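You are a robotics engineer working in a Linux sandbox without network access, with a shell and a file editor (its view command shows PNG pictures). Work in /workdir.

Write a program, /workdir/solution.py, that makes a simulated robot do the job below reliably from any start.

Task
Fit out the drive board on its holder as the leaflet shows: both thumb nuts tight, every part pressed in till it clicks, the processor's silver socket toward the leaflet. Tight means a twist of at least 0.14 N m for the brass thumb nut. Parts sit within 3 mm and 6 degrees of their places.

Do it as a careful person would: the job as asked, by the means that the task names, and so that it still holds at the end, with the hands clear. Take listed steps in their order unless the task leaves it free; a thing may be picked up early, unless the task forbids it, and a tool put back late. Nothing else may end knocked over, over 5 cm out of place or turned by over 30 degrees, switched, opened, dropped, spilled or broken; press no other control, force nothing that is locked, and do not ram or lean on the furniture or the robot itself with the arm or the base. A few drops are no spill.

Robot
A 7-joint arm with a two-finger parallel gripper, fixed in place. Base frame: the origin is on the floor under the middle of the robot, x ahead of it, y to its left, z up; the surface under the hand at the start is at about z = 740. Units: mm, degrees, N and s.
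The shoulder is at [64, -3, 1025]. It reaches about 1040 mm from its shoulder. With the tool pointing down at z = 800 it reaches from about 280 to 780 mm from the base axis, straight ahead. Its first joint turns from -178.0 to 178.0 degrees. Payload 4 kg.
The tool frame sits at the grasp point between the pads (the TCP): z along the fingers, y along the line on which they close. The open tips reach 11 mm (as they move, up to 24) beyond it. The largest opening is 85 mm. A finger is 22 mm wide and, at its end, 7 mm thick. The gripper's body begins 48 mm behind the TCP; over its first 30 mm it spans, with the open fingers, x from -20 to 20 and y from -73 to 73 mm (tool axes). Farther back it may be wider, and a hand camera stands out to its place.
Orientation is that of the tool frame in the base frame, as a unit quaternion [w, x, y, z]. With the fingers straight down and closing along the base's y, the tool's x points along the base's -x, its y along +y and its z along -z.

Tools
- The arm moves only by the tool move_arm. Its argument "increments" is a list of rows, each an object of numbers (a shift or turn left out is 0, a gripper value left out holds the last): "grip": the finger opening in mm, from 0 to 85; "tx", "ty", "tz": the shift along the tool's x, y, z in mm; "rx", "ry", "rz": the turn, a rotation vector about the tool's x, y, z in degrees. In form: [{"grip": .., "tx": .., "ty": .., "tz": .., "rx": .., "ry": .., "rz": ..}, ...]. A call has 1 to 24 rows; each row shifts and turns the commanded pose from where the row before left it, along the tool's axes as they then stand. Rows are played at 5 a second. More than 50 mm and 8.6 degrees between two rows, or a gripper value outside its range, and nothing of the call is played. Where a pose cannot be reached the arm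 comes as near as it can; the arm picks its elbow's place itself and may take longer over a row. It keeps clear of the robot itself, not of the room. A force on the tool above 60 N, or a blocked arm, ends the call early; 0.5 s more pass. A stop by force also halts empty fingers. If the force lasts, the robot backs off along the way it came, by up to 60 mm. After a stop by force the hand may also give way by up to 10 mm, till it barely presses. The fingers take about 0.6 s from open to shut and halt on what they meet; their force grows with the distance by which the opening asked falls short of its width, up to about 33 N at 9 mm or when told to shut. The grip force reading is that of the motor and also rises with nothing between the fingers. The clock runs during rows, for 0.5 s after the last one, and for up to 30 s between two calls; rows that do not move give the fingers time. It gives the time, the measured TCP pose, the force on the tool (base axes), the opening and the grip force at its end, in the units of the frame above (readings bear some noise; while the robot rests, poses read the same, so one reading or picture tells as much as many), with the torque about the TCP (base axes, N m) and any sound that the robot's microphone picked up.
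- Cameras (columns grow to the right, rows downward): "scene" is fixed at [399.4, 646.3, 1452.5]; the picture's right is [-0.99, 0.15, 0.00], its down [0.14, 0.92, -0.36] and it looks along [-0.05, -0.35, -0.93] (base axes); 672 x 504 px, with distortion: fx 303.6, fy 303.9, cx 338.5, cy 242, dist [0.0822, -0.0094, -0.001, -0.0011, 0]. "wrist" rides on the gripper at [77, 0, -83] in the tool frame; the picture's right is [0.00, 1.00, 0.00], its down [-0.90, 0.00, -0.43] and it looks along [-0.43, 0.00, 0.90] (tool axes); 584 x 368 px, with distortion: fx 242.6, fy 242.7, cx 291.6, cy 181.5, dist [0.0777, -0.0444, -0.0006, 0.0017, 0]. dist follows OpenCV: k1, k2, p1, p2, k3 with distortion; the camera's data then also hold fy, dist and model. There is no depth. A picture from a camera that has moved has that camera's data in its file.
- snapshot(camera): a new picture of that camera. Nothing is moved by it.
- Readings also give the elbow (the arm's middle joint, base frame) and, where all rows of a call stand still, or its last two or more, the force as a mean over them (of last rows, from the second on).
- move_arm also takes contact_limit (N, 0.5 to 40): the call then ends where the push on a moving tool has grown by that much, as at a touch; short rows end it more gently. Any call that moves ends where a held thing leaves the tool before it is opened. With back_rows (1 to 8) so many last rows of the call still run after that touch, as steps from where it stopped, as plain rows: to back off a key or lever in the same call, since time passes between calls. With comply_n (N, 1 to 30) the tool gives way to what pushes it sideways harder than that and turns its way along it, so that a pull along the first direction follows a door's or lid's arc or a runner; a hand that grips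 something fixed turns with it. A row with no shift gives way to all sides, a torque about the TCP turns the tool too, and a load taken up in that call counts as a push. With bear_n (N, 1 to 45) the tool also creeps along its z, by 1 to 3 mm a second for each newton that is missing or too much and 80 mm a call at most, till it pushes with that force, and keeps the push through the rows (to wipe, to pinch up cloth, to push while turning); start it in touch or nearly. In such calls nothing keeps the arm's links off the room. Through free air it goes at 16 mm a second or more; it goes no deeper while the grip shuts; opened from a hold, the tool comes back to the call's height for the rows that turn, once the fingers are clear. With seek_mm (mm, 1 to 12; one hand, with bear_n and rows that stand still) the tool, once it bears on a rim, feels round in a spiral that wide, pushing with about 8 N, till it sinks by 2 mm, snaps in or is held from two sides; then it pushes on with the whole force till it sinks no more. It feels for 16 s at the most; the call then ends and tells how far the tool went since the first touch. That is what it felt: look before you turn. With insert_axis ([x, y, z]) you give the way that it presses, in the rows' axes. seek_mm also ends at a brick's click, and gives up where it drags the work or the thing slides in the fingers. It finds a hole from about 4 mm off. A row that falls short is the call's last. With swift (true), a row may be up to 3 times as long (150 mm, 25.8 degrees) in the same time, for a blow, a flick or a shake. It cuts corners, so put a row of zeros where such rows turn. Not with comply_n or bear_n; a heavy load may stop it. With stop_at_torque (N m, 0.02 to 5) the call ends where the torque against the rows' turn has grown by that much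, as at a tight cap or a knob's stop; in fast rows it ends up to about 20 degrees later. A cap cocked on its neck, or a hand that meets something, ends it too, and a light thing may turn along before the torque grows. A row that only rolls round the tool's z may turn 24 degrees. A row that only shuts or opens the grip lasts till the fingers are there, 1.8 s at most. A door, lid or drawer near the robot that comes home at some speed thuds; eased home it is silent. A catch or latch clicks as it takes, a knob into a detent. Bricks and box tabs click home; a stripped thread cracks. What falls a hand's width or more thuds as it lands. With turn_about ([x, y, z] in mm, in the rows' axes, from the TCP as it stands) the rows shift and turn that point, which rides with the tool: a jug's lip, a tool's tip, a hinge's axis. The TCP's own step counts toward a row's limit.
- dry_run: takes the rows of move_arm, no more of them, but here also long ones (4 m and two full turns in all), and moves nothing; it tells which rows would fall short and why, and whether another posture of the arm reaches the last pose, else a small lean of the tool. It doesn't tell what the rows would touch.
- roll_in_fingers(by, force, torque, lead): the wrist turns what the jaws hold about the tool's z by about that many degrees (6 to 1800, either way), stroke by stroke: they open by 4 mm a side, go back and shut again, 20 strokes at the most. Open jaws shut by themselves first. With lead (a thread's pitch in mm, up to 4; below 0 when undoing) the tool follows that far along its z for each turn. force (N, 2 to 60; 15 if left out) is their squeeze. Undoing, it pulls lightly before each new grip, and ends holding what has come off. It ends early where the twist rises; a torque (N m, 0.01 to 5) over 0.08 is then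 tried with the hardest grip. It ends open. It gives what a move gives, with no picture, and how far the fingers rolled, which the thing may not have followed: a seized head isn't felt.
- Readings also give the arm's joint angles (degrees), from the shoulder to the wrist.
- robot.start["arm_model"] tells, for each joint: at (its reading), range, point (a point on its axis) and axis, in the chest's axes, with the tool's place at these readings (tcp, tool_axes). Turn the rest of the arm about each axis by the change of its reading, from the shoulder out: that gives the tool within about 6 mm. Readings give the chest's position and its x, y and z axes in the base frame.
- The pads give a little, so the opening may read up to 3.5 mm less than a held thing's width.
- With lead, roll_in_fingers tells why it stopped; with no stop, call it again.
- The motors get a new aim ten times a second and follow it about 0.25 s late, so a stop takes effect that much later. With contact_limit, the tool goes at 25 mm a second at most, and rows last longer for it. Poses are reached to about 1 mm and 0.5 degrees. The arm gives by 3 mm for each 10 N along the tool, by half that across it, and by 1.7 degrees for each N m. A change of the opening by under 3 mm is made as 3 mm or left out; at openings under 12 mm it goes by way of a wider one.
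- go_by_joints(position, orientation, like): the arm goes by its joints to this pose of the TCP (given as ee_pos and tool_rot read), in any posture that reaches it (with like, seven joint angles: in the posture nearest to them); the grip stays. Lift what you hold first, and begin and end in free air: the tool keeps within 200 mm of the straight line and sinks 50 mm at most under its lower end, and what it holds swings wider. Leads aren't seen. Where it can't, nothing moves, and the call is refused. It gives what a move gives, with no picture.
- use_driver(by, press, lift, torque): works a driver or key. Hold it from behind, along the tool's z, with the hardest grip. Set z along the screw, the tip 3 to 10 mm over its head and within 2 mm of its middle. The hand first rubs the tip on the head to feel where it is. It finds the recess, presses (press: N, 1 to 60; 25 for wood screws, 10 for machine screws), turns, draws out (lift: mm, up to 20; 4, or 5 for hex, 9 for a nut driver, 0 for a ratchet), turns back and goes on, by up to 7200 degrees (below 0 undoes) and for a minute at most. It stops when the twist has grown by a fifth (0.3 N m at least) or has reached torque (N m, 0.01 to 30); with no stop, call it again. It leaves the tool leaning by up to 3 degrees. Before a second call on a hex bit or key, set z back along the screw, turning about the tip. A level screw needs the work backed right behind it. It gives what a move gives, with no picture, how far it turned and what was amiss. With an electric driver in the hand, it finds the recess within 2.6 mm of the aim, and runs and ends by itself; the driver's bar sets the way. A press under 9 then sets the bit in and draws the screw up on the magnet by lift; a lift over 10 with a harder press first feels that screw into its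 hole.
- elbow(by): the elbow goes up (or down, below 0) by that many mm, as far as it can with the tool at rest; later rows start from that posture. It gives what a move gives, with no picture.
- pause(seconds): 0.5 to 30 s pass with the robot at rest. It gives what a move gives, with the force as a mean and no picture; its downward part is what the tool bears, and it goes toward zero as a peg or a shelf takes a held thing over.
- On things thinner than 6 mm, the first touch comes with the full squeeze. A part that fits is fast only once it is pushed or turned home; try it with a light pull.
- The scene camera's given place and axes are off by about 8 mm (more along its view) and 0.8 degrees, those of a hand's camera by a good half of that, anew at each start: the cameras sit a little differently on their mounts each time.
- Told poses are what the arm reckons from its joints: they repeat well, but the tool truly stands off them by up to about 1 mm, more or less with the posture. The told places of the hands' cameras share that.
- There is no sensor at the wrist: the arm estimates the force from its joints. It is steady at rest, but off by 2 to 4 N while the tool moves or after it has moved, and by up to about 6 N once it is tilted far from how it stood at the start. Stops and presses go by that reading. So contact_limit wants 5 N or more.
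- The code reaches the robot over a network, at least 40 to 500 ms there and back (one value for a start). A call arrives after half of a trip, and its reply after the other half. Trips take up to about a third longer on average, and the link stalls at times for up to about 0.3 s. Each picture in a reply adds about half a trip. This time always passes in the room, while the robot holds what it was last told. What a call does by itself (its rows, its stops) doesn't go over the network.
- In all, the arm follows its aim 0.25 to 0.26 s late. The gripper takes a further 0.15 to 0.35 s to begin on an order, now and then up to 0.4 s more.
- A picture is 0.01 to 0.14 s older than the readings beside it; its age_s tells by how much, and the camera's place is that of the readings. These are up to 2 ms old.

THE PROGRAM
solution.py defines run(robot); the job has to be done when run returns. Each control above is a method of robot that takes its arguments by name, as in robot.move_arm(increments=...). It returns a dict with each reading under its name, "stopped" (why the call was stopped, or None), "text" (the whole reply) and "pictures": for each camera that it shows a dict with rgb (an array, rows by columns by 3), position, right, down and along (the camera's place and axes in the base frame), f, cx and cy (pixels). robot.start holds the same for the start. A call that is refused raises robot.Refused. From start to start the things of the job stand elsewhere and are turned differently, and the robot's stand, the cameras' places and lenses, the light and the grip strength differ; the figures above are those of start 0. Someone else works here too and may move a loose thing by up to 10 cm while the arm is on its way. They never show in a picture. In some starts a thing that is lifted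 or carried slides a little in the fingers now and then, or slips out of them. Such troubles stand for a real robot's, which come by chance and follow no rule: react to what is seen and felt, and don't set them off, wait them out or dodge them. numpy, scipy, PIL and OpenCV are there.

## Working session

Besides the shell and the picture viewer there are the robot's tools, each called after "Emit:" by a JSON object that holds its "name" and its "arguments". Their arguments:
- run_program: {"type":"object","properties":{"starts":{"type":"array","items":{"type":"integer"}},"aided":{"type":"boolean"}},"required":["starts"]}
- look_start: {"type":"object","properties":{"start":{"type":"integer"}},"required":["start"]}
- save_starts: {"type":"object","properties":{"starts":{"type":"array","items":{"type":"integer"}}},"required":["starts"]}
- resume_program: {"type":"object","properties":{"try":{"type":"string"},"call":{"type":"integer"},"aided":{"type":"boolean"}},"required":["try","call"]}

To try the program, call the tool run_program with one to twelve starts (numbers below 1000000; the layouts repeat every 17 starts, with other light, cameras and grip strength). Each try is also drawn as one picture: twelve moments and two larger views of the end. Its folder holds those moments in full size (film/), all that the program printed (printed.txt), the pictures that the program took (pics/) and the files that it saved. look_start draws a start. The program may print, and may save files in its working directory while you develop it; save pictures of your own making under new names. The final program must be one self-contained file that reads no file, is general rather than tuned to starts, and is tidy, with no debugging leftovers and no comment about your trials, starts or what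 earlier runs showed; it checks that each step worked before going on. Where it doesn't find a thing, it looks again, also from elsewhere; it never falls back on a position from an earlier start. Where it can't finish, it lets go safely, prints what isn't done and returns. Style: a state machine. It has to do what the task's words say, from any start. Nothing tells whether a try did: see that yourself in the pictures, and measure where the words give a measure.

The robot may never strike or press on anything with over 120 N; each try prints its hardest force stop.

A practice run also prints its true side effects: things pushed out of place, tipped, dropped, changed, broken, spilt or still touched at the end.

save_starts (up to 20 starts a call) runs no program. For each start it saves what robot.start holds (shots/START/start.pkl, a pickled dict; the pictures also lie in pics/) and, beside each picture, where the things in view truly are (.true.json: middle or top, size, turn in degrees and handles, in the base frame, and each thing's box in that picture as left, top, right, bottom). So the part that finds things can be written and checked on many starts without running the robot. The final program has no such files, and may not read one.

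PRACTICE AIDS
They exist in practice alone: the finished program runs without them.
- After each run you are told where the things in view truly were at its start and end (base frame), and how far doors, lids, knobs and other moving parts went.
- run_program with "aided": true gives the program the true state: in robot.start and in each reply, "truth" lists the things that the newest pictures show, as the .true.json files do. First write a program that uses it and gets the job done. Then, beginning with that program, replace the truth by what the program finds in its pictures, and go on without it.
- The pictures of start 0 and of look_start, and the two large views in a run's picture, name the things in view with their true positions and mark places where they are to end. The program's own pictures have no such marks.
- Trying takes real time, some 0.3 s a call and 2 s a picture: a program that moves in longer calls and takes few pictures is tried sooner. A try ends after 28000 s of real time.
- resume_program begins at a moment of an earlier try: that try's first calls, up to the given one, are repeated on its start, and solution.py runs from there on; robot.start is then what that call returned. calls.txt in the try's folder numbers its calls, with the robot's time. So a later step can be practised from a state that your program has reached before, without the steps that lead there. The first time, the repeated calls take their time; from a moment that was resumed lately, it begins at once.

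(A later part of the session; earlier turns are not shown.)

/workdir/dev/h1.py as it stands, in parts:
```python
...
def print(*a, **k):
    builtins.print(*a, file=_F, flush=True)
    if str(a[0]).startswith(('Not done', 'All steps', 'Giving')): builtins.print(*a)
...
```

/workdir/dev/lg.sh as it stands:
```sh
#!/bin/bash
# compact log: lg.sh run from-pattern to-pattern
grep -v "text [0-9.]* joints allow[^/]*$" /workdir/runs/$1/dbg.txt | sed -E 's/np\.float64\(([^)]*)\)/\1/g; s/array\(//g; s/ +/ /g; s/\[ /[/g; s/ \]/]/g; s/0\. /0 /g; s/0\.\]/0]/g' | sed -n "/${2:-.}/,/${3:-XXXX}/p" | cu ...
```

```bash
cd /workdir; for s in 51 52 55 56 57 59 60 61 62 64 65; do echo "== $s"; W=130 dev/lg.sh 039_start$s "plan first thumb" "plan proc" | grep -E "roll|tighten|Fitted" | sed -E 's/the twist at the wrist rose to the torque asked for/TQ/' ; done
```

```text
== 51
 tighten 6 0 at [0.6 -0 3.7] F [2.9 0.6 1.2] w 20.9
 roll (720.0, False) [1. -0.72 27.33] None [26.6, -103.8] [0.28, 0.04, -0.09]
 roll (720.0, False) [1.2 -1.12 27.03] None [26.4, -104.5] [-0.03, -0.14, -0.09]
 roll (720.0, False) [1.3 -0.92 26.23] None [26.3, -104.8] [-0.15, -0.04, -0.05]
 roll (22.0, True) [0.8 -0.72 26.23] TQ [-9.8, 6.3] [-0.1, 0.1, -0.12]
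 roll (0.0, True) [0.8 0.18 26.93] TQ [-20.2, 38.1] [-0.14, -0.07, -0.01]
Fitted: first thumb nut
 tighten 6 0 at [0.9 -0.6 4.9] F [2.6 -0.7 4.9] w 21.2
 roll (720.0, False) [1.03 -1.09 30.81] None [27.7, -105.8] [-0.1, -0.05, 0.09]
 roll (720.0, False) [1.23 -0.49 27.11] None [28.0, -105.5] [-0.04, -0.03, 0.09]
 roll (720.0, False) [0.43 -0.99 27.61] None [28.4, -105.7] [0.12, -0.1, -0.13]
 roll (11.0, True) [0.83 -0.29 27.61] TQ [-8.6, 15.5] [-0.17, -0.09, -0.1]
Fitted: second thumb nut
== 52
 tighten 6 0 at [0.6 -0.2 5.1] F [2.6 -0.6 4.2] w 20.9
 roll (720.0, False) [0.99 0.23 29.57] None [30.4, -108.3] [0.14, -0.22, 0.01]
 roll (720.0, False) [1.19 -0.17 28.27] None [25.5, -110.1] [-0.04, 0.1, 0.01]
 roll (720.0, False) [0.99 0.13 27.17] None [24.0, -110.7] [-0.1, -0.06, -0.05]
 roll (31.0, True) [0.89 -0.37 26.67] TQ [-20.1, 56.2] [0.1, -0.06, 0.04]
 roll (2.0, True) [1.09 -0.17 27.77] TQ [-15.8, 39.9] [0.04, -0.16, 0.07]
Fitted: first thumb nut
 tighten 6 0 at [0.4 0.2 4.7] F [1.2 0.1 3.5] w 21.2
 roll (720.0, False) [0.63 -0 29.23] None [22.1, -114.9] [0.06, -0.04, 0.1]
 roll (720.0, False) [0.33 0.3 27.13] None [22.2, -115.4] [-0.1, -0.17, 0.14]
 roll (720.0, False) [-0.07 -0.5 27.73] None [22.6, -114.7] [-0.14, -0.06, 0.03]
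 roll (22.0, True) [0.13 -0.3 27.33] TQ [-5.3, 15.0] [0.27, 0.15, 0.06]
 roll (1.0, True) [0.23 -0.5 27.03] TQ [-12.3, 48.7] [0.14, 0.05, 0.08]
Fitted: second thumb nut
== 55
 tighten 6 0 at [0.1 0.7 4.9] F [1.8 0.7 4.4] w 21.2
 roll (720.0, False) [0.3 -0.34 31.78] None [26.9, -111.3] [0.47, -0.08, -0.04]
 roll (720.0, False) [0.3 0.96 30.78] None [24.3, -112.9] [0.29, 0.05, 0.08]
 roll (720.0, False) [0.4 0.26 27.98] None [23.6, -113.5] [0.38, 0.01, -0.01]
 roll (647.0, False) [0.7 0.36 24.08] None [9.7, -54.8] [0.39, -0.1, 0.1]
 roll (444.0, True) [1. 0.06 26.78] TQ [6.8, -44.4] [0.07, 0.08, 0.07]
 roll (2.0, True) [-0.4 -0.74 26.78] TQ [-12.7, 35.4] [0.39, -0.22, 0.13]
Fitted: first thumb nut
 tighten 6 0 at [0.5 1.1 4.8] F [1.2 0.1 7.4] w 21.2
 roll (720.0, False) [0.7 0.53 29.39] None [13.4, -122.1] [0.01, 0.38, 0.14]
 roll (720.0, False) [1.1 0.83 27.99] None [15.0, -121.7] [0.11, -0.14, 0.07]
 roll (720.0, False) [1.1 0.73 27.29] None [14.7, -120.8] [0.27, -0.06, 0.04]
 roll (11.0, True) [-0 -0.07 27.19] TQ [-3.4, 33.1] [0.25, -0.29, 0.16]
Fitted: second thumb nut
== 56
 tighten 6 0 at [0.6 0.8 4.7] F [2.4 -1.2 4.7] w 20.9
 roll (720.0, False) [0.48 0.11 30.1] None [23.4, -110.3] [0.73, 0.16, -0.01]
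 roll (720.0, False) [0.68 0.91 27.7] None [23.5, -110.2] [0.19, -0.08, 0.01]
 roll (720.0, False) [0.58 -0.39 27.4] None [23.5, -110.1] [0.29, 0.0, -0.01]
 roll (12.0, True) [0.58 -0.19 27.4] TQ [-12.3, 14.6] [0.32, 0.0, 0.04]
Fitted: first thumb nut
 tighten 6 0 at [0.8 0.4 4.7] F [0.8 0 5.1] w 20.9
 roll (720.0, False) [0.5 0.38 29.02] None [24.1, -111.4] [0.39, 0.0, 0.14]
 roll (720.0, False) [0.7 0.48 28.82] None [24.3, -111.5] [0.36, -0.28, 0.02]
 roll (720.0, False) [0.6 1.28 27.62] None [24.5, -111.1] [0.28, -0.44, -0.04]
 roll (11.0, True) [-0.4 -0.32 27.72] TQ [-10.6, 24.7] [0.35, -0.15, -0.02]
Fitted: second thumb nut
== 57
 tighten 6 0 at [1. 0 4.7] F [5.7 1.8 2.7] w 20.7
 roll (720.0, False) [0.59 -0.01 30.59] None [34.9, -95.5] [0.1, 0.15, 0.02]
 roll (720.0, False) [0.79 0.09 27.79] None [30.6, -98.4] [-0.14, 0.09, -0.05]
 roll (720.0, False) [0.79 -0.61 26.69] None [29.8, -100.1] [-0.06, 0.04, 0.02]
 roll (11.0, True) [0.69 -0.21 27.79] TQ [-11.6, 18.7] [-0.03, 0.06, -0.06]
Fitted: first thumb nut
 tighten 6 0 at [0.8 0.2 4.7] F [1.9 2.8 4.9] w 20.7
 roll (720.0, False) [0.83 0.37 29.15] None [31.3, -103.3] [-0.01, 0.29, -0.03]
 roll (720.0, False) [0.83 0.27 26.85] None [30.6, -103.9] [-0.15, -0.11, 0.15]
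 roll (720.0, False) [0.63 -0.13 25.35] None [30.5, -103.5] [-0.23, 0.06, 0.05]
 roll (11.0, True) [0.83 0.17 27.95] TQ [-9.1, 23.7] [-0.09, 0.36, 0.02]
Fitted: second thumb nut
== 59
 tighten 6 0 at [0.8 -0.2 4.5] F [3.2 0.1 4.2] w 21.1
 roll (720.0, False) [0.77 -0.41 30.38] None [33.1, -97.8] [-0.12, 0.05, -0.02]
 roll (720.0, False) [0.87 -0.71 28.88] None [30.7, -99.6] [-0.04, 0.34, -0.05]
 roll (720.0, False) [0.87 -0.81 26.68] None [30.0, -99.8] [-0.19, 0.39, -0.05]
 roll (12.0, True) [0.77 -0.71 27.68] TQ [-12.4, 21.1] [-0.06, -0.14, -0.07]
Fitted: first thumb nut
 tighten 6 0 at [0.7 -0.8 4.2] F [4.3 -1.1 3.6] w 21.1
 roll (720.0, False) [0.42 -0.91 29.08] None [33.0, -103.0] [0.15, 0.28, -0.06]
 roll (720.0, False) [0.42 -0.41 26.38] None [30.7, -102.6] [-0.09, 0.32, -0.05]
 roll (720.0, False) [0.92 0.09 24.88] None [30.4, -103.3] [-0.31, 0.11, -0.06]
 roll (11.0, True) [1.02 -0.11 27.58] TQ [-9.2, 24.9] [-0.09, 0.24, 0.08]
Fitted: second thumb nut
== 60
 tighten 6 0 at [0.3 0.8 4.2] F [1.2 -1.7 3.9] w 21.2
 roll (720.0, False) [0.58 0.66 28.26] None [24.6, -108.0] [0.16, 0.05, -0.1]
 roll (720.0, False) [0.88 1.06 27.56] None [25.0, -107.9] [0.41, -0.27, 0.04]
 roll (720.0, False) [0.48 0.56 25.26] None [25.1, -107.5] [0.23, 0.13, 0.06]
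 roll (22.0, True) [0.58 0.26 27.46] TQ [-10.2, 8.9] [0.03, -0.03, 0.05]
 roll (12.0, True) [0.98 0.36 27.56] TQ [-16.3, 29.5] [0.16, -0.27, 0.03]
Fitted: first thumb nut
 tighten 6 0 at [0.6 0.4 4.1] F [5. -0.9 4.3] w 21.2
 roll (720.0, False) [1.12 1.33 29.34] None [26.6, -110.5] [0.12, -0.03, -0.01]
 roll (720.0, False) [1.22 1.33 27.14] None [25.7, -110.0] [0.1, 0.0, 0.06]
 roll (720.0, False) [1.02 1.63 24.94] None [26.3, -110.3] [0.4, -0.3, -0.02]
 roll (22.0, True) [0.62 0.53 27.04] TQ [-6.7, 13.2] [0.39, 0.02, -0.02]
 roll (2.0, True) [0.52 -0.17 27.04] TQ [-14.4, 42.0] [0.17, -0.01, 0.03]
Fitted: second thumb nut
== 61
 tighten 6 0 at [0.6 -0.2 5.1] F [-0.7 1.8 5.1] w 21.1
 roll (720.0, False) [1.06 1.25 30.72] None [30.0, -105.0] [0.03, -0.35, -0.04]
 roll (720.0, False) [0.66 0.25 28.92] None [27.7, -105.1] [-0.1, -0.34, 0.04]
 roll (720.0, False) [0.96 0.25 28.02] None [27.2, -105.3] [-0.05, -0.06, -0.01]
 roll (32.0, True) [0.86 0.45 27.52] TQ [-22.9, 54.4] [-0.21, -0.26, 0.06]
 roll (2.0, True) [0.66 0.45 27.22] TQ [-17.4, 36.4] [-0.14, -0.17, -0.11]
Fitted: first thumb nut
 tighten 6 0 at [0.5 0.8 5.] F [0.5 -0.7 5.4] w 21.1
 roll (720.0, False) [0.58 0.48 31.53] None [28.8, -108.1] [0.07, -0.36, -0.07]
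 roll (720.0, False) [0.78 0.58 29.33] None [27.1, -108.2] [0.29, -0.34, -0.2]
 roll (720.0, False) [0.78 0.68 27.43] None [27.8, -109.6] [0.06, -0.34, -0.03]
 roll (11.0, True) [0.38 0.18 27.73] TQ [-10.0, 27.2] [-0.01, -0.16, -0.11]
Fitted: second thumb nut
== 62
 tighten 6 0 at [0 -0.1 5.2] F [1.3 -1.4 4.6] w 21.2
 roll (720.0, False) [0.62 0.87 29.14] None [27.8, -105.0] [0.05, -0.04, 0.12]
 roll (720.0, False) [0.62 0.17 28.04] None [25.2, -107.2] [0.18, -0.19, 0.03]
 roll (720.0, False) [0.42 -0.03 27.24] None [24.6, -106.6] [0.25, -0.32, 0.06]
 roll (31.0, True) [0.52 1.07 27.34] TQ [-24.8, 51.8] [0.14, -0.07, 0.1]
 roll (1.0, True) [0.72 0.07 27.04] TQ [-19.5, 34.3] [0.09, -0.16, 0.19]
Fitted: first thumb nut
 tighten 6 0 at [0.7 0.5 4.8] F [2.3 2. 3.3] w 21.2
 roll (720.0, False) [0.22 0.66 30.27] None [27.6, -106.7] [0.02, -0.13, -0.01]
 roll (720.0, False) [-0.18 0.66 29.07] None [26.8, -106.6] [0.0, -0.24, 0.08]
 roll (720.0, False) [0.32 1.06 26.87] None [27.2, -107.6] [-0.31, -0.36, 0.12]
 roll (11.0, True) [-0.18 -0.54 28.97] TQ [-11.0, 19.8] [0.21, -0.21, -0.01]
Fitted: second thumb nut
== 64
 tighten 6 0 at [0.9 1.1 4.1] F [2.7 3.6 1.9] w 21.1
 roll (720.0, False) [0.53 -0.29 28.11] None [31.6, -100.7] [0.04, -0.27, 0.04]
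 roll (720.0, False) [0.93 0.21 28.71] None [29.1, -102.7] [-0.02, -0.27, -0.01]
 roll (720.0, False) [0.73 0.01 25.81] None [28.5, -103.2] [-0.12, -0.03, -0.19]
 roll (41.0, True) [1.13 -0.39 26.91] TQ [-19.9, 46.0] [-0.03, -0.19, -0.11]
 roll (2.0, True) [0.73 -0.29 27.81] TQ [-13.1, 25.2] [0.26, -0.19, -0.11]
Fitted: first thumb nut
 tighten 6 0 at [1. -0.1 3.5] F [2.9 0.1 2.2] w 21.1
 roll (720.0, False) [1.1 0.85 29.25] None [29.4, -108.0] [0.23, -0.14, 0.0]
 roll (720.0, False) [0.7 0.55 28.65] None [28.7, -108.0] [0.06, -0.06, -0.17]
 roll (720.0, False) [1.4 0.95 25.85] None [28.2, -108.2] [0.33, -0.25, -0.2]
 roll (11.0, True) [-0.2 -0.55 27.45] TQ [-9.3, 27.8] [0.33, -0.44, -0.15]
Fitted: second thumb nut
== 65
 tighten 6 0 at [0.6 -0.4 4.6] F [3.5 -0.4 3.5] w 20.8
 roll (720.0, False) [0.69 -2.09 30.33] None [28.7, -101.9] [-0.07, -0.01, -0.11]
 roll (720.0, False) [0.89 -0.79 27.83] None [26.8, -104.0] [-0.13, -0.05, -0.19]
 roll (720.0, False) [0.89 -0.79 27.43] None [26.3, -103.9] [-0.04, 0.15, -0.11]
 roll (262.0, True) [1.29 -1.49 27.33] TQ [11.5, -58.2] [-0.22, -0.03, -0.14]
 roll (675.0, False) [0.79 -1.09 28.83] None [13.7, -66.2] [-0.03, 0.46, -0.22]
 roll (272.0, True) [1.89 -1.09 27.93] TQ [4.7, -38.6] [-0.25, 0.05, -0.09]
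 roll (438.0, True) [0.89 -0.99 28.03] TQ [2.7, -32.7] [-0.02, 0.12, -0.04]
 roll (13.0, True) [0.99 0.31 27.93] TQ [-17.6, 29.4] [0.09, 0.1, -0.18]
Fitted: first thumb nut
 tighten 6 0 at [0.8 -1. 2.3] F [5.7 2.3 -1.4] w 21.1
 roll (720.0, False) [0.67 -0.91 26.44] None [29.7, -105.0] [-0.12, 0.07, -0.14]
 roll (720.0, False) [0.87 -0.81 25.64] None [28.1, -104.9] [0.05, 0.07, -0.19]
 roll (720.0, False) [0.77 -0.31 26.04] None [28.3, -105.6] [-0.23, 0.07, -0.13]
 roll (675.0, False) [0.27 -0.51 27.64] None [16.7, -66.4] [0.14, -0.13, -0.05]
 roll (284.0, True) [1.27 -1.51 26.84] TQ [14.2, -58.3] [0.03, 0.11, -0.15]
 roll (44.0, True) [0.77 -0.51 27.04] TQ [-2.3, -4.8] [-0.22, 0.06, -0.07]
 roll (500.0, False) [0.57 -0.91 26.44] None [34.3, -83.7] [0.0, -0.05, -0.21]
 roll (295.0, True) [0.77 -0.81 27.94] TQ [21.4, -59.9] [-0.12, -0.09, -0.12]
Fitted: second thumb nut
```

```bash
cd /workdir; ls runs/039_start54 | grep -v "^v[0-9]"; grep -n roll runs/039_start54/calls.txt | head -20; tail -5 runs/039_start54/calls.txt | cut -c1-300
```

```text
calls.txt
dbg.txt
film
film.png
log.pkl
pics
printed.txt
solution.py
141:141 321.1 s roll_in_fingers
148:148 379.9 s roll_in_fingers
151:151 435.2 s roll_in_fingers
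155:155 457.2 s roll_in_fingers
158:158 473.9 s roll_in_fingers
165:165 545.2 s roll_in_fingers
172:172 624.3 s roll_in_fingers
179:179 667.5 s roll_in_fingers
209:209 767.5 s roll_in_fingers
213:213 823.3 s roll_in_fingers
218:218 880.2 s roll_in_fingers
221:221 901.6 s roll_in_fingers
224:224 943.6 s roll_in_fingers
231:231 1013.1 s roll_in_fingers
305 1079.2 s move_arm
306 1080.1 s move_arm
307 1080.9 s move_arm
308 1081.9 s move_arm
309 1082.7 s move_arm
```

```bash
cd /workdir; cp solution.py dev/solution_039.py; cat > solution.py <<'EOF'
import numpy as np
def run(robot):
    def mv(rows, tag='', **k):
        r = robot.move_arm(increments=rows, **k)
        print(tag, 't', r['t'], 'j7', r['joint angles'][6], 'tz', r['torque'][2], 'w', r['gripper_width'], 'gf', r['grip_force'], 'z', r['ee_pos'][2], r['stopped'] or '')
        return r
    print(robot.start['text'])
    mv([{'tz': -1.5}])
    mv([{'rz': -20}] * 7, 'back')
    for i in range(5): mv([{'rz': 2}], 'free')
    mv([{'grip': 0}], 'grip')
    for i in range(16): mv([{'rz': 2}], 'hard')
    mv([{'grip': 30}], 'open')
    for i in range(4): mv([{'rz': 2}], 'free')
    mv([{'grip': 0}], 'grip')
    for i in range(8): mv([{'rz': 2}], 'hard')
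    mv([{'grip': 30}], 'open')
    for i in range(3): mv([{'rz': 2}], 'free')
    for tq in (0.2, 0.17, 0.17, 0.15):
        mv([{'rz': -20}] * 2, 'back')
        r = robot.roll_in_fingers(by=120, force=15, torque=tq, lead=0.8)
        print(tq, r['text'])
    mv([{'tz': -30}])
EOF
```

```text
(no output)
```

Emit:
{"name": "resume_program", "arguments": {"try": "039_start54", "call": 151}}

```text
start 54: the program ran to its end; ended at 529 s after 51 calls; force stops 0; side effects: none; picture: runs/040_start54/film.png
truly, at the start (base frame, mm): green drive board middle [738.0, 369.0, 754.0], turned 51.0 degrees; brass thumb nut middle [829.0, -62.0, 747.0], turned 134.0 degrees; brass thumb nut middle [510.0, 157.0, 747.0], turned -115.0 degrees; blue processor module middle [505.0, 22.0, 747.0], turned -99.0 degrees; red motor driver middle [760.0, -39.0, 747.0], turned 106.0 degrees; purple motor driver middle [755.0, 228.0, 747.0], turned 111.0 degrees; white motor driver middle [577.0, -73.0, 747.0], turned 154.0 degrees; orange relay middle [651.0, -112.0, 748.0], turned -95.0 degrees; round buzzer middle [540.0, 108.0, 749.0], turned 31.0 degrees; yellow fuse middle [771.0, 133.0, 742.0], turned 108.0 degrees; green terminal block middle [604.0, -159.0, 746.0], turned 103.0 degrees; green terminal block middle [519.0, -124.0, 746.0], turned 54.0 degrees; grey speed knob middle [465.0, -54.0, 748.0], turned 88.0 degrees
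truly, at the end (base frame, mm): green drive board middle [669.0, 95.0, 772.0], turned -90.0 degrees; brass thumb nut middle [619.0, 171.0, 767.0], turned 19.0 degrees; brass thumb nut middle [510.0, 157.0, 747.0], turned -115.0 degrees; blue processor module middle [505.0, 22.0, 747.0], turned -99.0 degrees; red motor driver middle [709.0, -53.0, 747.0], turned 103.0 degrees; purple motor driver middle [755.0, 228.0, 747.0], turned 111.0 degrees; white motor driver middle [577.0, -73.0, 747.0], turned 154.0 degrees; orange relay middle [651.0, -112.0, 748.0], turned -95.0 degrees; round buzzer middle [540.0, 108.0, 749.0], turned 31.0 degrees; yellow fuse middle [770.0, 130.0, 742.0], turned 108.0 degrees; green terminal block middle [604.0, -159.0, 746.0], turned 103.0 degrees; green terminal block middle [519.0, -124.0, 746.0], turned 54.0 degrees; grey speed knob middle [465.0, -54.0, 748.0], turned 88.0 degrees; grey fuse stand middle [790.0, 20.0, 744.0], turned -90.0 degrees; board leaflet middle [971.0, 129.0, 873.0], turned -89.0 degrees; small gripper middle [615.0, -255.0, 801.0], turned -90.0 degrees
truly, parts that move: flat brown box lid flap turns from 90 (shut) to 0 (open) degrees: 0 at the start, 0 to 0 on the way, 0 at the end; flat brown box right lid wing turns from 90 (shut) to 0 (open) degrees: 0 at the start, 0 to 0 on the way, 0 at the end; flat brown box lid turns from 90 (shut) to 0 (open) degrees: 0 at the start, 0 to 0 on the way, 0 at the end
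 gf 25.7 z 786.8 
hard t 468.4 j7 -68.2 tz -0.01 w 21.1 gf 26.1 z 786.8 
hard t 469.2 j7 -70.8 tz -0.02 w 21.1 gf 26.0 z 786.8 
open t 470.4 j7 -70.9 tz -0.05 w 30.4 gf 0.0 z 787.3 
free t 471.2 j7 -72.6 tz -0.02 w 30.4 gf 0.1 z 787.2 
free t 472.1 j7 -74.2 tz -0.03 w 30.4 gf 0.0 z 787.2 
free t 472.9 j7 -75.9 tz 0.0 w 30.4 gf 0.0 z 786.3 
back t 474.0 j7 -49.9 tz 0.12 w 30.4 gf 0.0 z 787.3 
0.2 t: 485.9
ee_pos: [618.5, 172.0, 786.9]
tool_rot: [-0.004, -0.502, 0.865, -0.004]
force: [-0.3, -0.3, -1.4]
mean force: [-0.19, -0.42, -1.53]
torque: [0.14, -0.11, -0.03]
gripper_width: 32.0
grip_force: 0.1
joint angles: [25.4, 52.7, 15.8, 74.4, -14.6, 55.1, -127.0]
elbow: [365.9, 139.0, 1278.0]
chest position: [0.0, -0.2, 1024.9]
chest axes: [[1.0, 0.0, 0.0], [0.0, 1.0, 0.0], [0.0, 0.0, 1.0]]
fingers rolled: 120.0
strokes: 2
back t 487.1 j7 -104.8 tz 0.07 w 32.0 gf 0.2 z 786.7 
0.17 t: 500.7
ee_pos: [618.4, 172.2, 786.9]
tool_rot: [-0.004, -0.513, 0.859, -0.001]
force: [0.6, -0.3, -0.5]
mean force: [0.62, -0.23, -0.49]
torque: [0.18, 0.15, 0.06]
gripper_width: 32.0
grip_force: 0.1
joint angles: [16.8, 52.3, -0.5, 74.0, 0.8, 54.1, -135.9]
elbow: [380.1, 91.0, 1281.9]
chest position: [0.0, -0.2, 1024.9]
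chest axes: [[1.0, 0.0, 0.0], [0.0, 1.0, 0.0], [0.0, 0.0, 1.0]]
fingers rolled: 38.0
strokes: 2
stopped: the twist at the wrist rose to the torque asked for
back t 501.8 j7 -113.7 tz 0.03 w 32.0 gf 0.0 z 786.9 
0.17 t: 514.2
ee_pos: [618.5, 171.6, 786.3]
tool_rot: [-0.001, -0.669, 0.743, -0.001]
force: [0.1, 0.4, 0.0]
mean force: [-0.01, 0.52, 0.03]
torque: [-0.03, 0.12, 0.0]
gripper_width: 32.3
grip_force: 0.0
joint angles: [5.9, 54.6, -22.2, 73.8, 22.0, 55.9, -127.9]
elbow: [400.1, 29.0, 1270.9]
chest position: [0.0, -0.2, 1024.9]
chest axes: [[1.0, 0.0, 0.0], [0.0, 1.0, 0.0], [0.0, 0.0, 1.0]]
fingers rolled: 16.0
strokes: 2
stopped: the twist at the wrist rose to the torque asked for
back t 515.3 j7 -102.6 tz 0.01 w 32.3 gf 0.0 z 786.8 
0.15 t: 527.9
ee_pos: [618.9, 172.2, 785.9]
tool_rot: [-0.001, 0.798, -0.603, -0.003]
force: [0.1, -0.8, -0.9]
mean force: [0.02, -0.76, -1.0]
torque: [0.24, -0.08, 0.0]
gripper_width: 32.0
grip_force: 0.0
joint angles: [-3.6, 60.5, -43.6, 73.2, 42.2, 62.6, -118.5]
elbow: [422.9, -29.9, 1236.1]
chest position: [0.0, -0.2, 1024.9]
chest axes: [[1.0, 0.0, 0.0], [0.0, 1.0, 0.0], [0.0, 0.0, 1.0]]
fingers rolled: 9.0
strokes: 2
stopped: the twist at the wrist rose to the torque asked for
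 t 528.7 j7 -117.3 tz 0.11 w 32.0 gf 0.1 z 816.5
```

```bash
cd /workdir; head -62 runs/040_start54/printed.txt | cut -c1-120
```

```text
t: 435.2
ee_pos: [618.4, 172.2, 784.9]
tool_rot: [-0.004, -0.591, 0.807, 0.0]
force: [1.0, 0.1, -0.1]
mean force: [0.9, -0.11, -0.18]
torque: [0.11, 0.21, 0.01]
gripper_width: 31.7
grip_force: 0.0
joint angles: [31.0, 54.4, 27.4, 74.6, -26.0, 57.6, -106.9]
elbow: [357.9, 172.0, 1267.0]
chest position: [0.0, -0.2, 1024.9]
chest axes: [[1.0, 0.0, 0.0], [0.0, 1.0, 0.0], [0.0, 0.0, 1.0]]
fingers rolled: 720.0
strokes: 5
 t 436.0 j7 -107.0 tz -0.03 w 31.7 gf 0.2 z 786.9 
back t 438.5 j7 -12.7 tz 0.04 w 31.7 gf 0.1 z 786.8 
free t 439.3 j7 -14.4 tz 0.05 w 31.7 gf 0.1 z 786.5 
free t 440.1 j7 -16.1 tz 0.02 w 31.7 gf 0.0 z 786.5 
free t 440.9 j7 -18.0 tz 0.03 w 31.7 gf 0.1 z 787.4 
free t 441.7 j7 -19.6 tz 0.09 w 31.7 gf 0.2 z 786.7 
free t 442.6 j7 -21.4 tz 0.09 w 31.7 gf 0.1 z 786.8 
grip t 443.8 j7 -21.5 tz 0.02 w 21.1 gf 25.3 z 787.0 
hard t 444.6 j7 -23.1 tz -0.07 w 21.1 gf 26.0 z 787.0 
hard t 445.4 j7 -25.0 tz 0.0 w 21.1 gf 25.5 z 786.9 
hard t 446.2 j7 -26.8 tz -0.05 w 21.1 gf 25.6 z 786.9 
hard t 447.1 j7 -28.3 tz -0.09 w 21.1 gf 26.0 z 786.9 
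hard t 447.9 j7 -29.9 tz -0.12 w 21.1 gf 25.7 z 786.9 
hard t 448.7 j7 -31.9 tz -0.08 w 21.1 gf 26.0 z 787.0 
hard t 449.5 j7 -33.5 tz -0.01 w 21.1 gf 25.7 z 787.0 
hard t 450.4 j7 -35.2 tz -0.02 w 21.1 gf 26.2 z 787.0 
hard t 451.3 j7 -37.7 tz -0.05 w 21.1 gf 25.8 z 787.0 
hard t 452.1 j7 -39.4 tz 0.04 w 21.1 gf 25.6 z 787.0 
hard t 452.9 j7 -40.8 tz 0.02 w 21.1 gf 25.9 z 787.0 
hard t 453.7 j7 -42.6 tz 0.07 w 21.1 gf 25.9 z 787.0 
hard t 454.5 j7 -44.7 tz 0.09 w 21.1 gf 26.3 z 787.0 
hard t 455.4 j7 -46.6 tz 0.02 w 21.1 gf 25.5 z 787.0 
hard t 456.2 j7 -47.9 tz 0.06 w 21.1 gf 25.9 z 787.0 
hard t 457.0 j7 -49.9 tz -0.04 w 21.1 gf 25.4 z 787.0 
open t 458.2 j7 -49.8 tz -0.01 w 30.1 gf 0.1 z 787.0 
free t 459.0 j7 -51.4 tz 0.06 w 30.1 gf 0.1 z 786.9 
free t 459.9 j7 -53.5 tz 0.12 w 30.1 gf 0.0 z 786.6 
free t 460.7 j7 -55.0 tz 0.13 w 30.1 gf 0.1 z 786.5 
free t 461.5 j7 -56.6 tz 0.07 w 30.1 gf 0.1 z 786.7 
grip t 462.7 j7 -56.6 tz 0.11 w 21.1 gf 25.7 z 786.8 
hard t 463.5 j7 -58.2 tz 0.15 w 21.1 gf 25.9 z 786.8 
hard t 464.3 j7 -59.9 tz 0.15 w 21.1 gf 26.1 z 786.8 
hard t 465.1 j7 -61.5 tz 0.11 w 21.1 gf 25.8 z 786.8 
hard t 466.0 j7 -63.0 tz 0.08 w 21.1 gf 25.6 z 786.8 
hard t 466.8 j7 -64.9 tz 0.07 w 21.1 gf 26.0 z 786.7 
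hard t 467.6 j7 -66.4 tz 0.01 w 21.1 gf 25.7 z 786.8 
hard t 468.4 j7 -68.2 tz -0.01 w 21.1 gf 26.1 z 786.8 
hard t 469.2 j7 -70.8 tz -0.02 w 21.1 gf 26.0 z 786.8 
open t 470.4 j7 -70.9 tz -0.05 w 30.4 gf 0.0 z 787.3 
free t 471.2 j7 -72.6 tz -0.02 w 30.4 gf 0.1 z 787.2 
free t 472.1 j7 -74.2 tz -0.03 w 30.4 gf 0.0 z 787.2 
free t 472.9 j7 -75.9 tz 0.0 w 30.4 gf 0.0 z 786.3 
back t 474.0 j7 -49.9 tz 0.12 w 30.4 gf 0.0 z 787.3 
0.2 t: 485.9
ee_pos: [618.5, 172.0, 786.9]
tool_rot: [-0.004, -0.502, 0.865, -0.004]
force: [-0.3, -0.3, -1.4]
mean force: [-0.19, -0.42, -1.53]
```

```bash
cd /workdir; cat > solution.py <<'EOF'
import numpy as np, builtins
F = open('dbg.txt', 'w')
def print(*a): builtins.print(*a, file=F, flush=True)
def run(robot):
    def nut():
        r = robot.snapshot(camera='wrist')
        T = [t for t in r['truth'] if 'nut' in t['name'] and t['centre'][2] > 755]
        return T and (T[0]['centre'], T[0]['yaw'])
    def mv(rows, tag='', look=True, **k):
        r = robot.move_arm(increments=rows, **k)
        print(tag, 't', r['t'], 'j7', r['joint angles'][6], 'tz', r['torque'][2], 'gf', r['grip_force'], r['stopped'] or '', nut() if look else '')
        return r
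    print([t for t in robot.snapshot(camera='wrist')['truth'] if 'nut' in t['name']])
    mv([{'tz': -1.5}])
    for rep in range(2):
        mv([{'rz': -20}] * 7, 'back')
        mv([{'rz': 4}], 'free')
        mv([{'grip': 0}], 'grip')
        for i in range(6): mv([{'rz': 4}], 'hard')
        for i in range(5): mv([{'rz': 8}] * 3, 'hard')
        mv([{'grip': 30}], 'open')
    for tq in (0.2, 0.17, 0.25):
        mv([{'rz': -20}] * 3, 'back')
        r = robot.roll_in_fingers(by=120, force=15, torque=tq, lead=0.8)
        print(tq, r['fingers rolled'], r['stopped'], nut())
    mv([{'tz': -30}])
EOF
```

```text
(no output)
```

Emit:
{"name": "resume_program", "arguments": {"try": "039_start54", "call": 151, "aided": true}}

```text
start 54: the program ran to its end; ended at 524 s after 77 calls; force stops 0; side effects: none; picture: runs/041_start54/film.png
truly, at the start (base frame, mm): green drive board middle [738.0, 369.0, 754.0], turned 51.0 degrees; brass thumb nut middle [829.0, -62.0, 747.0], turned 134.0 degrees; brass thumb nut middle [510.0, 157.0, 747.0], turned -115.0 degrees; blue processor module middle [505.0, 22.0, 747.0], turned -99.0 degrees; red motor driver middle [760.0, -39.0, 747.0], turned 106.0 degrees; purple motor driver middle [755.0, 228.0, 747.0], turned 111.0 degrees; white motor driver middle [577.0, -73.0, 747.0], turned 154.0 degrees; orange relay middle [651.0, -112.0, 748.0], turned -95.0 degrees; round buzzer middle [540.0, 108.0, 749.0], turned 31.0 degrees; yellow fuse middle [771.0, 133.0, 742.0], turned 108.0 degrees; green terminal block middle [604.0, -159.0, 746.0], turned 103.0 degrees; green terminal block middle [519.0, -124.0, 746.0], turned 54.0 degrees; grey speed knob middle [465.0, -54.0, 748.0],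 turned 88.0 degrees
truly, at the end (base frame, mm): green drive board middle [669.0, 95.0, 772.0], turned -90.0 degrees; brass thumb nut middle [619.0, 171.0, 767.0], turned 16.0 degrees; brass thumb nut middle [510.0, 157.0, 747.0], turned -115.0 degrees; blue processor module middle [505.0, 22.0, 747.0], turned -99.0 degrees; red motor driver middle [709.0, -53.0, 747.0], turned 103.0 degrees; purple motor driver middle [755.0, 228.0, 747.0], turned 111.0 degrees; white motor driver middle [577.0, -73.0, 747.0], turned 154.0 degrees; orange relay middle [651.0, -112.0, 748.0], turned -95.0 degrees; round buzzer middle [540.0, 108.0, 749.0], turned 31.0 degrees; yellow fuse middle [770.0, 130.0, 742.0], turned 108.0 degrees; green terminal block middle [604.0, -159.0, 746.0], turned 103.0 degrees; green terminal block middle [519.0, -124.0, 746.0], turned 54.0 degrees; grey speed knob middle [465.0, -54.0, 748.0], turned 88.0 degrees; grey fuse stand middle [790.0, 20.0, 744.0], turned -90.0 degrees; board leaflet middle [971.0, 129.0, 873.0], turned -89.0 degrees; small gripper middle [615.0, -255.0, 801.0], turned -90.0 degrees
```

```bash
cd /workdir; cat runs/041_start54/dbg.txt | cut -c1-400
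```

```text
[{'name': 'brass thumb nut', 'centre': [619.0, 171.0, 767.0], 'size': [21.0, 21.0, 14.0], 'yaw': 73.0, 'tilt': 0, 'foot_top_z': [760.0, 774.0]}, {'name': 'brass thumb nut', 'centre': [510.0, 157.0, 747.0], 'size': [21.0, 21.0, 14.0], 'yaw': -115.0, 'tilt': 0, 'foot_top_z': [740.0, 754.0]}]
 t 436.1 j7 -107.0 tz -0.07 gf 0.0  ([619.0, 171.0, 767.0], 73.0)
back t 439.0 j7 -12.5 tz 0.11 gf 0.0  ([619.0, 171.0, 767.0], 73.0)
free t 440.0 j7 -16.2 tz 0.1 gf 0.1  ([619.0, 171.0, 767.0], 73.0)
grip t 441.4 j7 -16.2 tz 0.12 gf 26.0  ([619.0, 171.0, 767.0], 73.0)
hard t 442.4 j7 -19.5 tz 0.14 gf 25.6  ([619.0, 171.0, 767.0], 69.0)
hard t 443.4 j7 -22.9 tz 0.07 gf 25.8  ([619.0, 171.0, 767.0], 65.0)
hard t 444.4 j7 -26.6 tz 0.0 gf 25.4  ([619.0, 171.0, 767.0], 61.0)
hard t 445.4 j7 -29.7 tz 0.05 gf 25.4  ([619.0, 171.0, 767.0], 57.0)
hard t 446.6 j7 -34.4 tz 0.15 gf 25.2  ([619.0, 171.0, 767.0], 53.0)
hard t 447.6 j7 -37.6 tz 0.18 gf 26.3  ([619.0, 171.0, 767.0], 49.0)
hard t 449.0 j7 -58.2 tz 0.23 gf 25.7  ([619.0, 171.0, 767.0], 28.0)
hard t 450.4 j7 -79.6 tz 0.14 gf 25.2  ([619.0, 171.0, 767.0], 22.0)
hard t 451.8 j7 -99.3 tz 0.24 gf 26.0  ([619.0, 171.0, 767.0], 22.0)
hard t 453.3 j7 -120.3 tz 0.12 gf 25.9  ([619.0, 171.0, 767.0], 21.0)
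hard t 454.6 j7 -139.8 tz 0.27 gf 25.8  ([619.0, 171.0, 767.0], 21.0)
open t 456.0 j7 -139.8 tz 0.13 gf 0.1  ([619.0, 171.0, 767.0], 21.0)
back t 458.9 j7 -27.9 tz 0.06 gf 0.2  ([619.0, 171.0, 767.0], 21.0)
free t 459.9 j7 -31.5 tz 0.14 gf 0.1  ([619.0, 171.0, 767.0], 21.0)
grip t 461.3 j7 -31.5 tz 0.1 gf 26.0  ([619.0, 171.0, 767.0], 21.0)
hard t 462.3 j7 -34.9 tz 0.26 gf 25.7  ([619.0, 171.0, 767.0], 21.0)
hard t 463.3 j7 -38.9 tz 0.22 gf 26.0  ([619.0, 171.0, 767.0], 21.0)
hard t 464.3 j7 -42.6 tz 0.13 gf 25.9  ([619.0, 171.0, 767.0], 20.0)
hard t 465.3 j7 -46.0 tz 0.08 gf 25.8  ([619.0, 171.0, 767.0], 20.0)
hard t 466.4 j7 -50.2 tz 0.08 gf 25.8  ([619.0, 171.0, 767.0], 20.0)
hard t 467.5 j7 -53.6 tz 0.14 gf 25.9  ([619.0, 171.0, 767.0], 20.0)
hard t 468.9 j7 -76.4 tz -0.01 gf 25.7  ([619.0, 171.0, 767.0], 20.0)
hard t 470.2 j7 -97.3 tz 0.14 gf 25.4  ([619.0, 171.0, 767.0], 20.0)
hard t 471.8 j7 -119.3 tz 0.12 gf 26.0  ([619.0, 171.0, 767.0], 19.0)
hard t 473.2 j7 -140.1 tz 0.13 gf 26.0  ([619.0, 171.0, 767.0], 19.0)
hard t 474.6 j7 -161.5 tz -0.01 gf 25.8  ([619.0, 171.0, 767.0], 19.0)
open t 476.0 j7 -161.6 tz -0.1 gf 0.0  ([619.0, 171.0, 767.0], 19.0)
back t 477.7 j7 -113.7 tz -0.11 gf 0.0  ([619.0, 171.0, 767.0], 19.0)
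0.2 120.0 None ([619.0, 171.0, 767.0], 17.0)
back t 497.6 j7 -47.4 tz 0.01 gf 0.1  ([619.0, 171.0, 767.0], 17.0)
0.17 23.0 the twist at the wrist rose to the torque asked for ([619.0, 171.0, 767.0], 17.0)
back t 512.6 j7 -27.1 tz 0.03 gf 0.1  ([619.0, 171.0, 767.0], 17.0)
0.25 120.0 None ([619.0, 171.0, 767.0], 16.0)
 t 523.7 j7 -108.4 tz 0.03 gf 0.0  ([619.0, 171.0, 767.0], 16.0)
```

```bash
cd /workdir; cp dev/solution_039.py solution.py; cat dev/lib.py | head -60; cat dev/src/53_kinds.py dev/src/50_parts.py
```

```text
import glob,pickle,os,sys,time,json
for _f in sorted(glob.glob('/workdir/dev/src/*.py')): exec(compile(open(_f).read(),_f,'exec'))
from scipy.optimize import least_squares
from mont import mont,up
np.set_printoptions(suppress=True,precision=2,linewidth=170)
def told_cam(p):
    R=np.array([p['right'],p['down'],p['along']],float).T; u,_,vt=np.linalg.svd(R)
    T=np.eye(4); T[:3,:3]=u@vt; T[:3,3]=p['position']; return T
def told_tool(p):
    q=p['tool_rot']; T=np.eye(4); T[:3,:3]=Rotation.from_quat([*q[1:],q[0]]).as_matrix(); T[:3,3]=p['ee_pos']; return T
NOM=shift(76.8,0,-83.3)@turn(Y,-25.5)@turn(Z,90)
def norm_img(rgb):
    im=rgb.astype(np.float32); s=im[:200:3,::3].reshape(-1,3)
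    l=s.mean(1); sat=(s.max(1)-s.min(1))/(l+1)
    ok=(l>0.6*np.percentile(l,95))&(sat<0.3)
    return im/np.median(s[ok],0)
def show(patch,k=5):
    h,w=patch.image.shape[:2]
    model=patch.image-patch.residual.reshape(h,w,3)
    im=np.hstack([patch.image,model,0.7+patch.residual.reshape(h,w,3)*1.5])
    return up(np.clip(im*170,0,255).astype(np.uint8)[:,:,::-1],k)
MOUNT0=shift(3.29,2.99,-5.88)@NOM@turn([-0.13,-0.18,0.17])
def lens_of(p,d=(-0.29,-0.79,-1.08)):
    l=Lens(p); l.focal=l.focal+d[0]; l.centre=l.centre+d[1:3]; return l
def cam0(p): return told_cam(p)@inverse(NOM)@MOUNT0
def load(f): return pickle.load(open(f,'rb'))
def ortho(im,lens,pose,xr,yr,z,k):
    xs=np.arange(xr[0],xr[1],1/k); ys=np.arange(yr[1],yr[0],-1/k); gx,gy=np.meshgrid(xs,ys)
    u=lens.project(carry(pose,np.dstack([gx,gy,gx*0+z]))).astype(np.float32)
    o=cv2.remap(im,u,None,cv2.INTER_CUBIC); o[u[...,1]>215]=0; return o
def fit_shape(make,q,views,pose0,free=None,iters=12,step=0.25,margin=9,per_view=0.25,out=None,posefn=None,npose=0,gap0=3):
    """make(q)->Shape; views: sights; pose = posefn(q) or pose0. Each view may shift by per_view mm (sigma)."""
    q=np.array(q,float); free=list(range(len(q))) if free is None else free
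    PF=posefn or (lambda q:pose0)
    off=np.zeros((len(views),2)); q0=q.copy()
    def pv(k,q,o): return shift(views[k].eye[:2,:3].T@o)@PF(q)
    for it in range(iters):
        sh=make(q); n=len(free); N=n+2*len(views); A=np.zeros((N,N)); b=np.zeros(N); cost=0; pts=[]
        var=[]
        for i in free:
            d=np.zeros(len(q)); d[i]=step; var.append([(make(q+s*d),q+s*d) for s in (1,-1)])
        for k,v in enumerate(views):
            pt=Patch(v,sh,pv(k,q,off[k]),margin)
            if not pt.usable: continue
            cost+=pt.compare(pv(k,q,off[k]),gap0 if it<iters/2 else 1.5); pts.append(pt)
            def dr(s,pose): return pt.window.painted([(s,v.eye@pose)]+pt.others,pt.order,pt.colours,pt.background).reshape(-1,3)
            S=[(dr(a[0],pv(k,a[1],off[k]))-dr(c[0],pv(k,c[1],off[k])))/(2*step) for a,c in var]
            S+=[(dr(sh,pv(k,q,off[k]+e))-dr(sh,pv(k,q,off[k]-e)))/0.5 for e in np.eye(2)*0.25]
            S=np.stack(S,-1); W=(S/(1+pt.errors[:,None,None])).reshape(-1,n+2)/MISFIT**2
            idx=list(range(n))+[n+2*k,n+2*k+1]
            A[np.ix_(idx,idx)]+=W.T@S.reshape(-1,n+2); b[idx]+=W.T@pt.residual.ravel()
        A[n:,n:]+=np.eye(N-n)/per_view**2; b[n:]-=off.ravel()/per_view**2
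        A[:n,:n]+=np.eye(n)*2; b[:n]-=0.3*(q-q0)[free]
        d=np.linalg.solve(A,b)*1.3; d=np.clip(d,-0.8,0.8); q[free]+=d[:n]; off+=d[n:].reshape(-1,2)
    print('cost',round(cost),'q',q.round(2),'off',np.abs(off).mean().round(2))
    return q,pts
RUNS={s:glob.glob(f'/workdir/runs/02[345]_start{s}')[0] for s in range(17)}
def views_of(s,pre,optics=None):
    P=[load(f) for f in sorted(glob.glob(f'{RUNS[s]}/{pre}[0-9]*.pkl'))]; o=optics or Optics(P[0]); V=[View(p,o) for p in P]
    for v,p in zip(V,P): v.p=p
# The tool's pose in a part's frame, the width between the pads, and how much it counts against a plan.
Grasp = namedtuple("Grasp", "tool width cost")
ACROSS_X, ACROSS_Y = (90, 270), (0, 180)


def from_above(headings, width, tips, leans=(0, -7, 7, -14, 14), at=(0, 0), cost=0.0):
    """Grasps of an upright part with the fingertips reaching down to a height."""
    return [Grasp(downward((*at, tips + PAD * abs(toward(lean)[1])), heading, lean) @ shift(0, 0, -tip_reach(width)),
                  width, cost + abs(lean) / 2) for heading in headings for lean in leans]


def by_the_ends(lean):
    """A slanting pinch of the fuse as it lies flat, which leaves its blades free."""
    tips = np.array([9.3, 0, -2]) + PAD * np.array([-toward(lean)[0], 0, toward(lean)[1]])
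    return Grasp(turn(Y, -90) @ downward(tips, 0, lean) @ shift(0, 0, -tip_reach(18.8)), 18.8, abs(lean - 42))


class Kind:
    """A sort of part.

    colour: the material that gives it away; turns: how often it repeats in a full turn; is_round: whether its body is;
    rests: the turns that lay it on each side it can rest on; grasps: the ways to hold it for fitting;
    ready: its axis that points up when one of these can be taken; entry: how far over its seat it starts to go in."""

    def __init__(self, name, shape, colour, turns, rests, grasps, ready=Z, entry=None, is_round=False):
        self.name, self.shape, self.colour, self.turns, self.grasps, self.ready = name, shape, colour, turns, grasps, ready
        self.entry, self.is_round = entry or -shape.low[2], is_round
        self.twins = [turn(Z, angle) for angle in range(0, 360, 360 // turns)]
        self.rests = [self.resting(turn(rest)) for rest in rests]

    def resting(self, pose):
        """That orientation, resting on the plane z = 0 with the part's middle over the origin."""
        pose = placed(pose, np.zeros(3)) @ shift(-self.shape.middle)
        return raised(pose, -carry(pose, self.shape.corners)[:, 2].min())

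    def slant(self, pose):
        """How far the part has to be tipped before it can be taken for fitting."""
        return min(angle_between((pose @ twin)[2, :3], self.ready) for twin in self.twins)


def driver(colour):
    return Kind(colour + " driver", driver_shape(colour), colour, 2, (103 * Y, 0 * Y, 105 * X, 180 * Y),
                from_above(ACROSS_X, 10, 6))


BOARDS = Kind("board", BOARD, "board", 1, (0 * Y,),
              from_above(ACROSS_X, 16, 10, range(-45, 46, 5), (7, 0)) + from_above(ACROSS_Y, 30, 10, range(-45, 46, 5), (7, 0), 2),
              entry=13)
NUTS = Kind("thumb nut", NUT, "brass", 24, (0 * Y, 50 * Y, 90 * Y, 180 * Y), from_above([0], 21, 4, [0]), entry=11.4,
            is_round=True)
PROCESSORS = Kind("processor", PROCESSOR, "blue", 1, (0 * Y, 82 * Y, -82 * Y, 180 * Y),
                  from_above(ACROSS_X, 17.8, 0.7, (0, -7, 7)))
RED_DRIVER, PURPLE_DRIVER, WHITE_DRIVER = driver("red"), driver("purple"), driver("white")
BUZZERS = Kind("buzzer", BUZZER, "black", 2, (0 * Y, 90 * Y, 180 * Y), from_above(range(0, 360, 15), 17, 2, (0, -7, 7)),
               is_round=True)
RELAYS = Kind("relay", RELAY, "orange", 2, (90 * Y, 0 * Y, 90 * X, 180 * Y),
              from_above(ACROSS_X, 15.3, 3) + from_above(ACROSS_Y, 18.8, 3))
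FUSES = Kind("fuse", FUSE, "yellow", 2, (90 * Y, 90 * X, 180 * Y), [by_the_ends(lean) for lean in (37, 42)], ready=X)
TERMINALS = Kind("terminal block", TERMINAL, "green", 1, (-90 * X, 0 * X, 90 * X, 90 * Y, -90 * Y, 180 * Y),
                 from_above(ACROSS_Y, 11.9, 3) + from_above(ACROSS_X, 20.7, 3, cost=4))
KNOBS = Kind("knob", KNOB, "black", 24, (0 * Y, 90 * Y, 180 * Y), from_above([0], 18.7, 4), entry=8.9, is_round=True)

Step = namedtuple("Step", "name kind seat")


def on_socket(name, kind, at):
    return Step(name, kind, shift(*at, SOCKETS[at][0][2][1]))


# The leaflet's steps, with each seat in the board's frame. The board's y points at the leaflet.
STEPS = (
    Step("board", BOARDS, np.eye(4)),
    Step("first thumb nut", NUTS, shift(-76, -51, 0)),
    Step("second thumb nut", NUTS, shift(76, 51, 0)),
    on_socket("processor", PROCESSORS, (-66, 2)),
    on_socket("red driver", RED_DRIVER, (-44, 38)),
    on_socket("purple driver", PURPLE_DRIVER, (-4, 38)),
    on_socket("white driver", WHITE_DRIVER, (36, 38)),
    on_socket("buzzer", BUZZERS, (-30, 0)),
    on_socket("relay", RELAYS, (42, -1)),
    on_socket("fuse", FUSES, (72, -1)),
    on_socket("first terminal block", TERMINALS, (-32, -44)),
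    on_socket("second terminal block", TERMINALS, (4, -44)),
    Step("knob", KNOBS, shift(42, -42, 7.4)),
)


# ---------------------------------------------------------------------------
# The kit. A part's frame has its origin where it sits on its socket and the board's axes when seated.
# ---------------------------------------------------------------------------

def pin_rows(material, x, count, length):
    return [box(material, (side * x - 0.5, side * x + 0.5), (y - 0.55, y + 0.55), (-length, 0))
            for side in (-1, 1) for y in (np.arange(count) - (count - 1) / 2) * 2.54]


def headers(x, length):
    return [solid for side in (-x, x) for solid in (box("black", (side - 1.25, side + 1.25), length, (0, 2.5)),
                                                    box("solder", (side - 0.85, side + 0.85), length - 1, (4, 4.4)))]


def driver_shape(colour):
    fins = [box(colour, 10, (y - 0.7, y + 0.7), (6.22, 15.9)) for y in np.arange(-2, 3) * 3.15]
    return Shape([box(colour, 15.2, 20.3, (2.5, 4)), box(colour, 10, 14, (4, 6.2))]
                 + [box(colour + " groove", 10, 14, (6.2, 6.22))] + fins + headers(6.35, 20.3) + pin_rows("pin", 6.35, 8, 6.4))


def wedges(diameter, z):
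    rim = np.roll(disc("gleam", diameter, z, sides=20, phase=9)[1], 1, axis=0)
    return [("gleam", np.vstack([np.zeros(2), np.roll(rim, -i, axis=0)[:3]]), z) for i in range(0, 20, 2)]


NUT = Shape([disc("brass", 21, (5.4, 14), sides=20, phase=9), disc("brass", 12, (0, 5.4), sides=20, phase=9),
             disc("black", 5.8, (14.02, 14.04)), disc("black", 5.8, (-0.02, 0))] + wedges(21, (14, 14.02)))
BUZZER = Shape([disc("black", 17, (0, 12), sides=20, phase=9), disc("gold", 3, (12, 12.02), sides=8)]
               + pin_rows("steel", 3.8, 4, 6))
KNOB = Shape([disc("grey", 18.7, (0, 15.7), sides=20, phase=9), disc("black", 14.6, (15.7, 16), sides=20),
              disc("black", 7, (-0.02, 0))])
RELAY = Shape([box("orange", 15.3, 18.8, (0, 15.3))] + pin_rows("steel", 5.1, 5, 6.6))
FUSE = Shape([box("yellow", 4.7, 18.8, (0, 12.2))] + [box("steel", 0.7, (side * 2, side * 7.4), (-6.9, 0)) for side in (-1, 1)])
TERMINAL = Shape([box("green", 20.7, 11.9, (0, 13.7)), box("green", 17.7, 7.5, (-7.9, 0))]
                 + [box("black", (x - 1.8, x + 1.8), (-6.0, -5.95), (3.5, 8.2)) for x in (-7, 0, 7)]
                 + [disc("steel", 4, (13.7, 14.1), (x, 0), 8) for x in (-7, 0, 7)])
PROCESSOR = Shape([box("blue", 17.8, 42.7, (2.5, 4)), box("steel", 11, (-13.3, 5), (4, 7.2)),
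                   box("steel", 7.7, (13.9, 22.8), (4, 7.4)), box("steel", 3.5, (-19.3, -16.1), (4, 5))]
                  + headers(7.62, 38) + [box("pin", (side * 7.3, side * 7.9), 36, (-6.6, 0)) for side in (-1, 1)])
```

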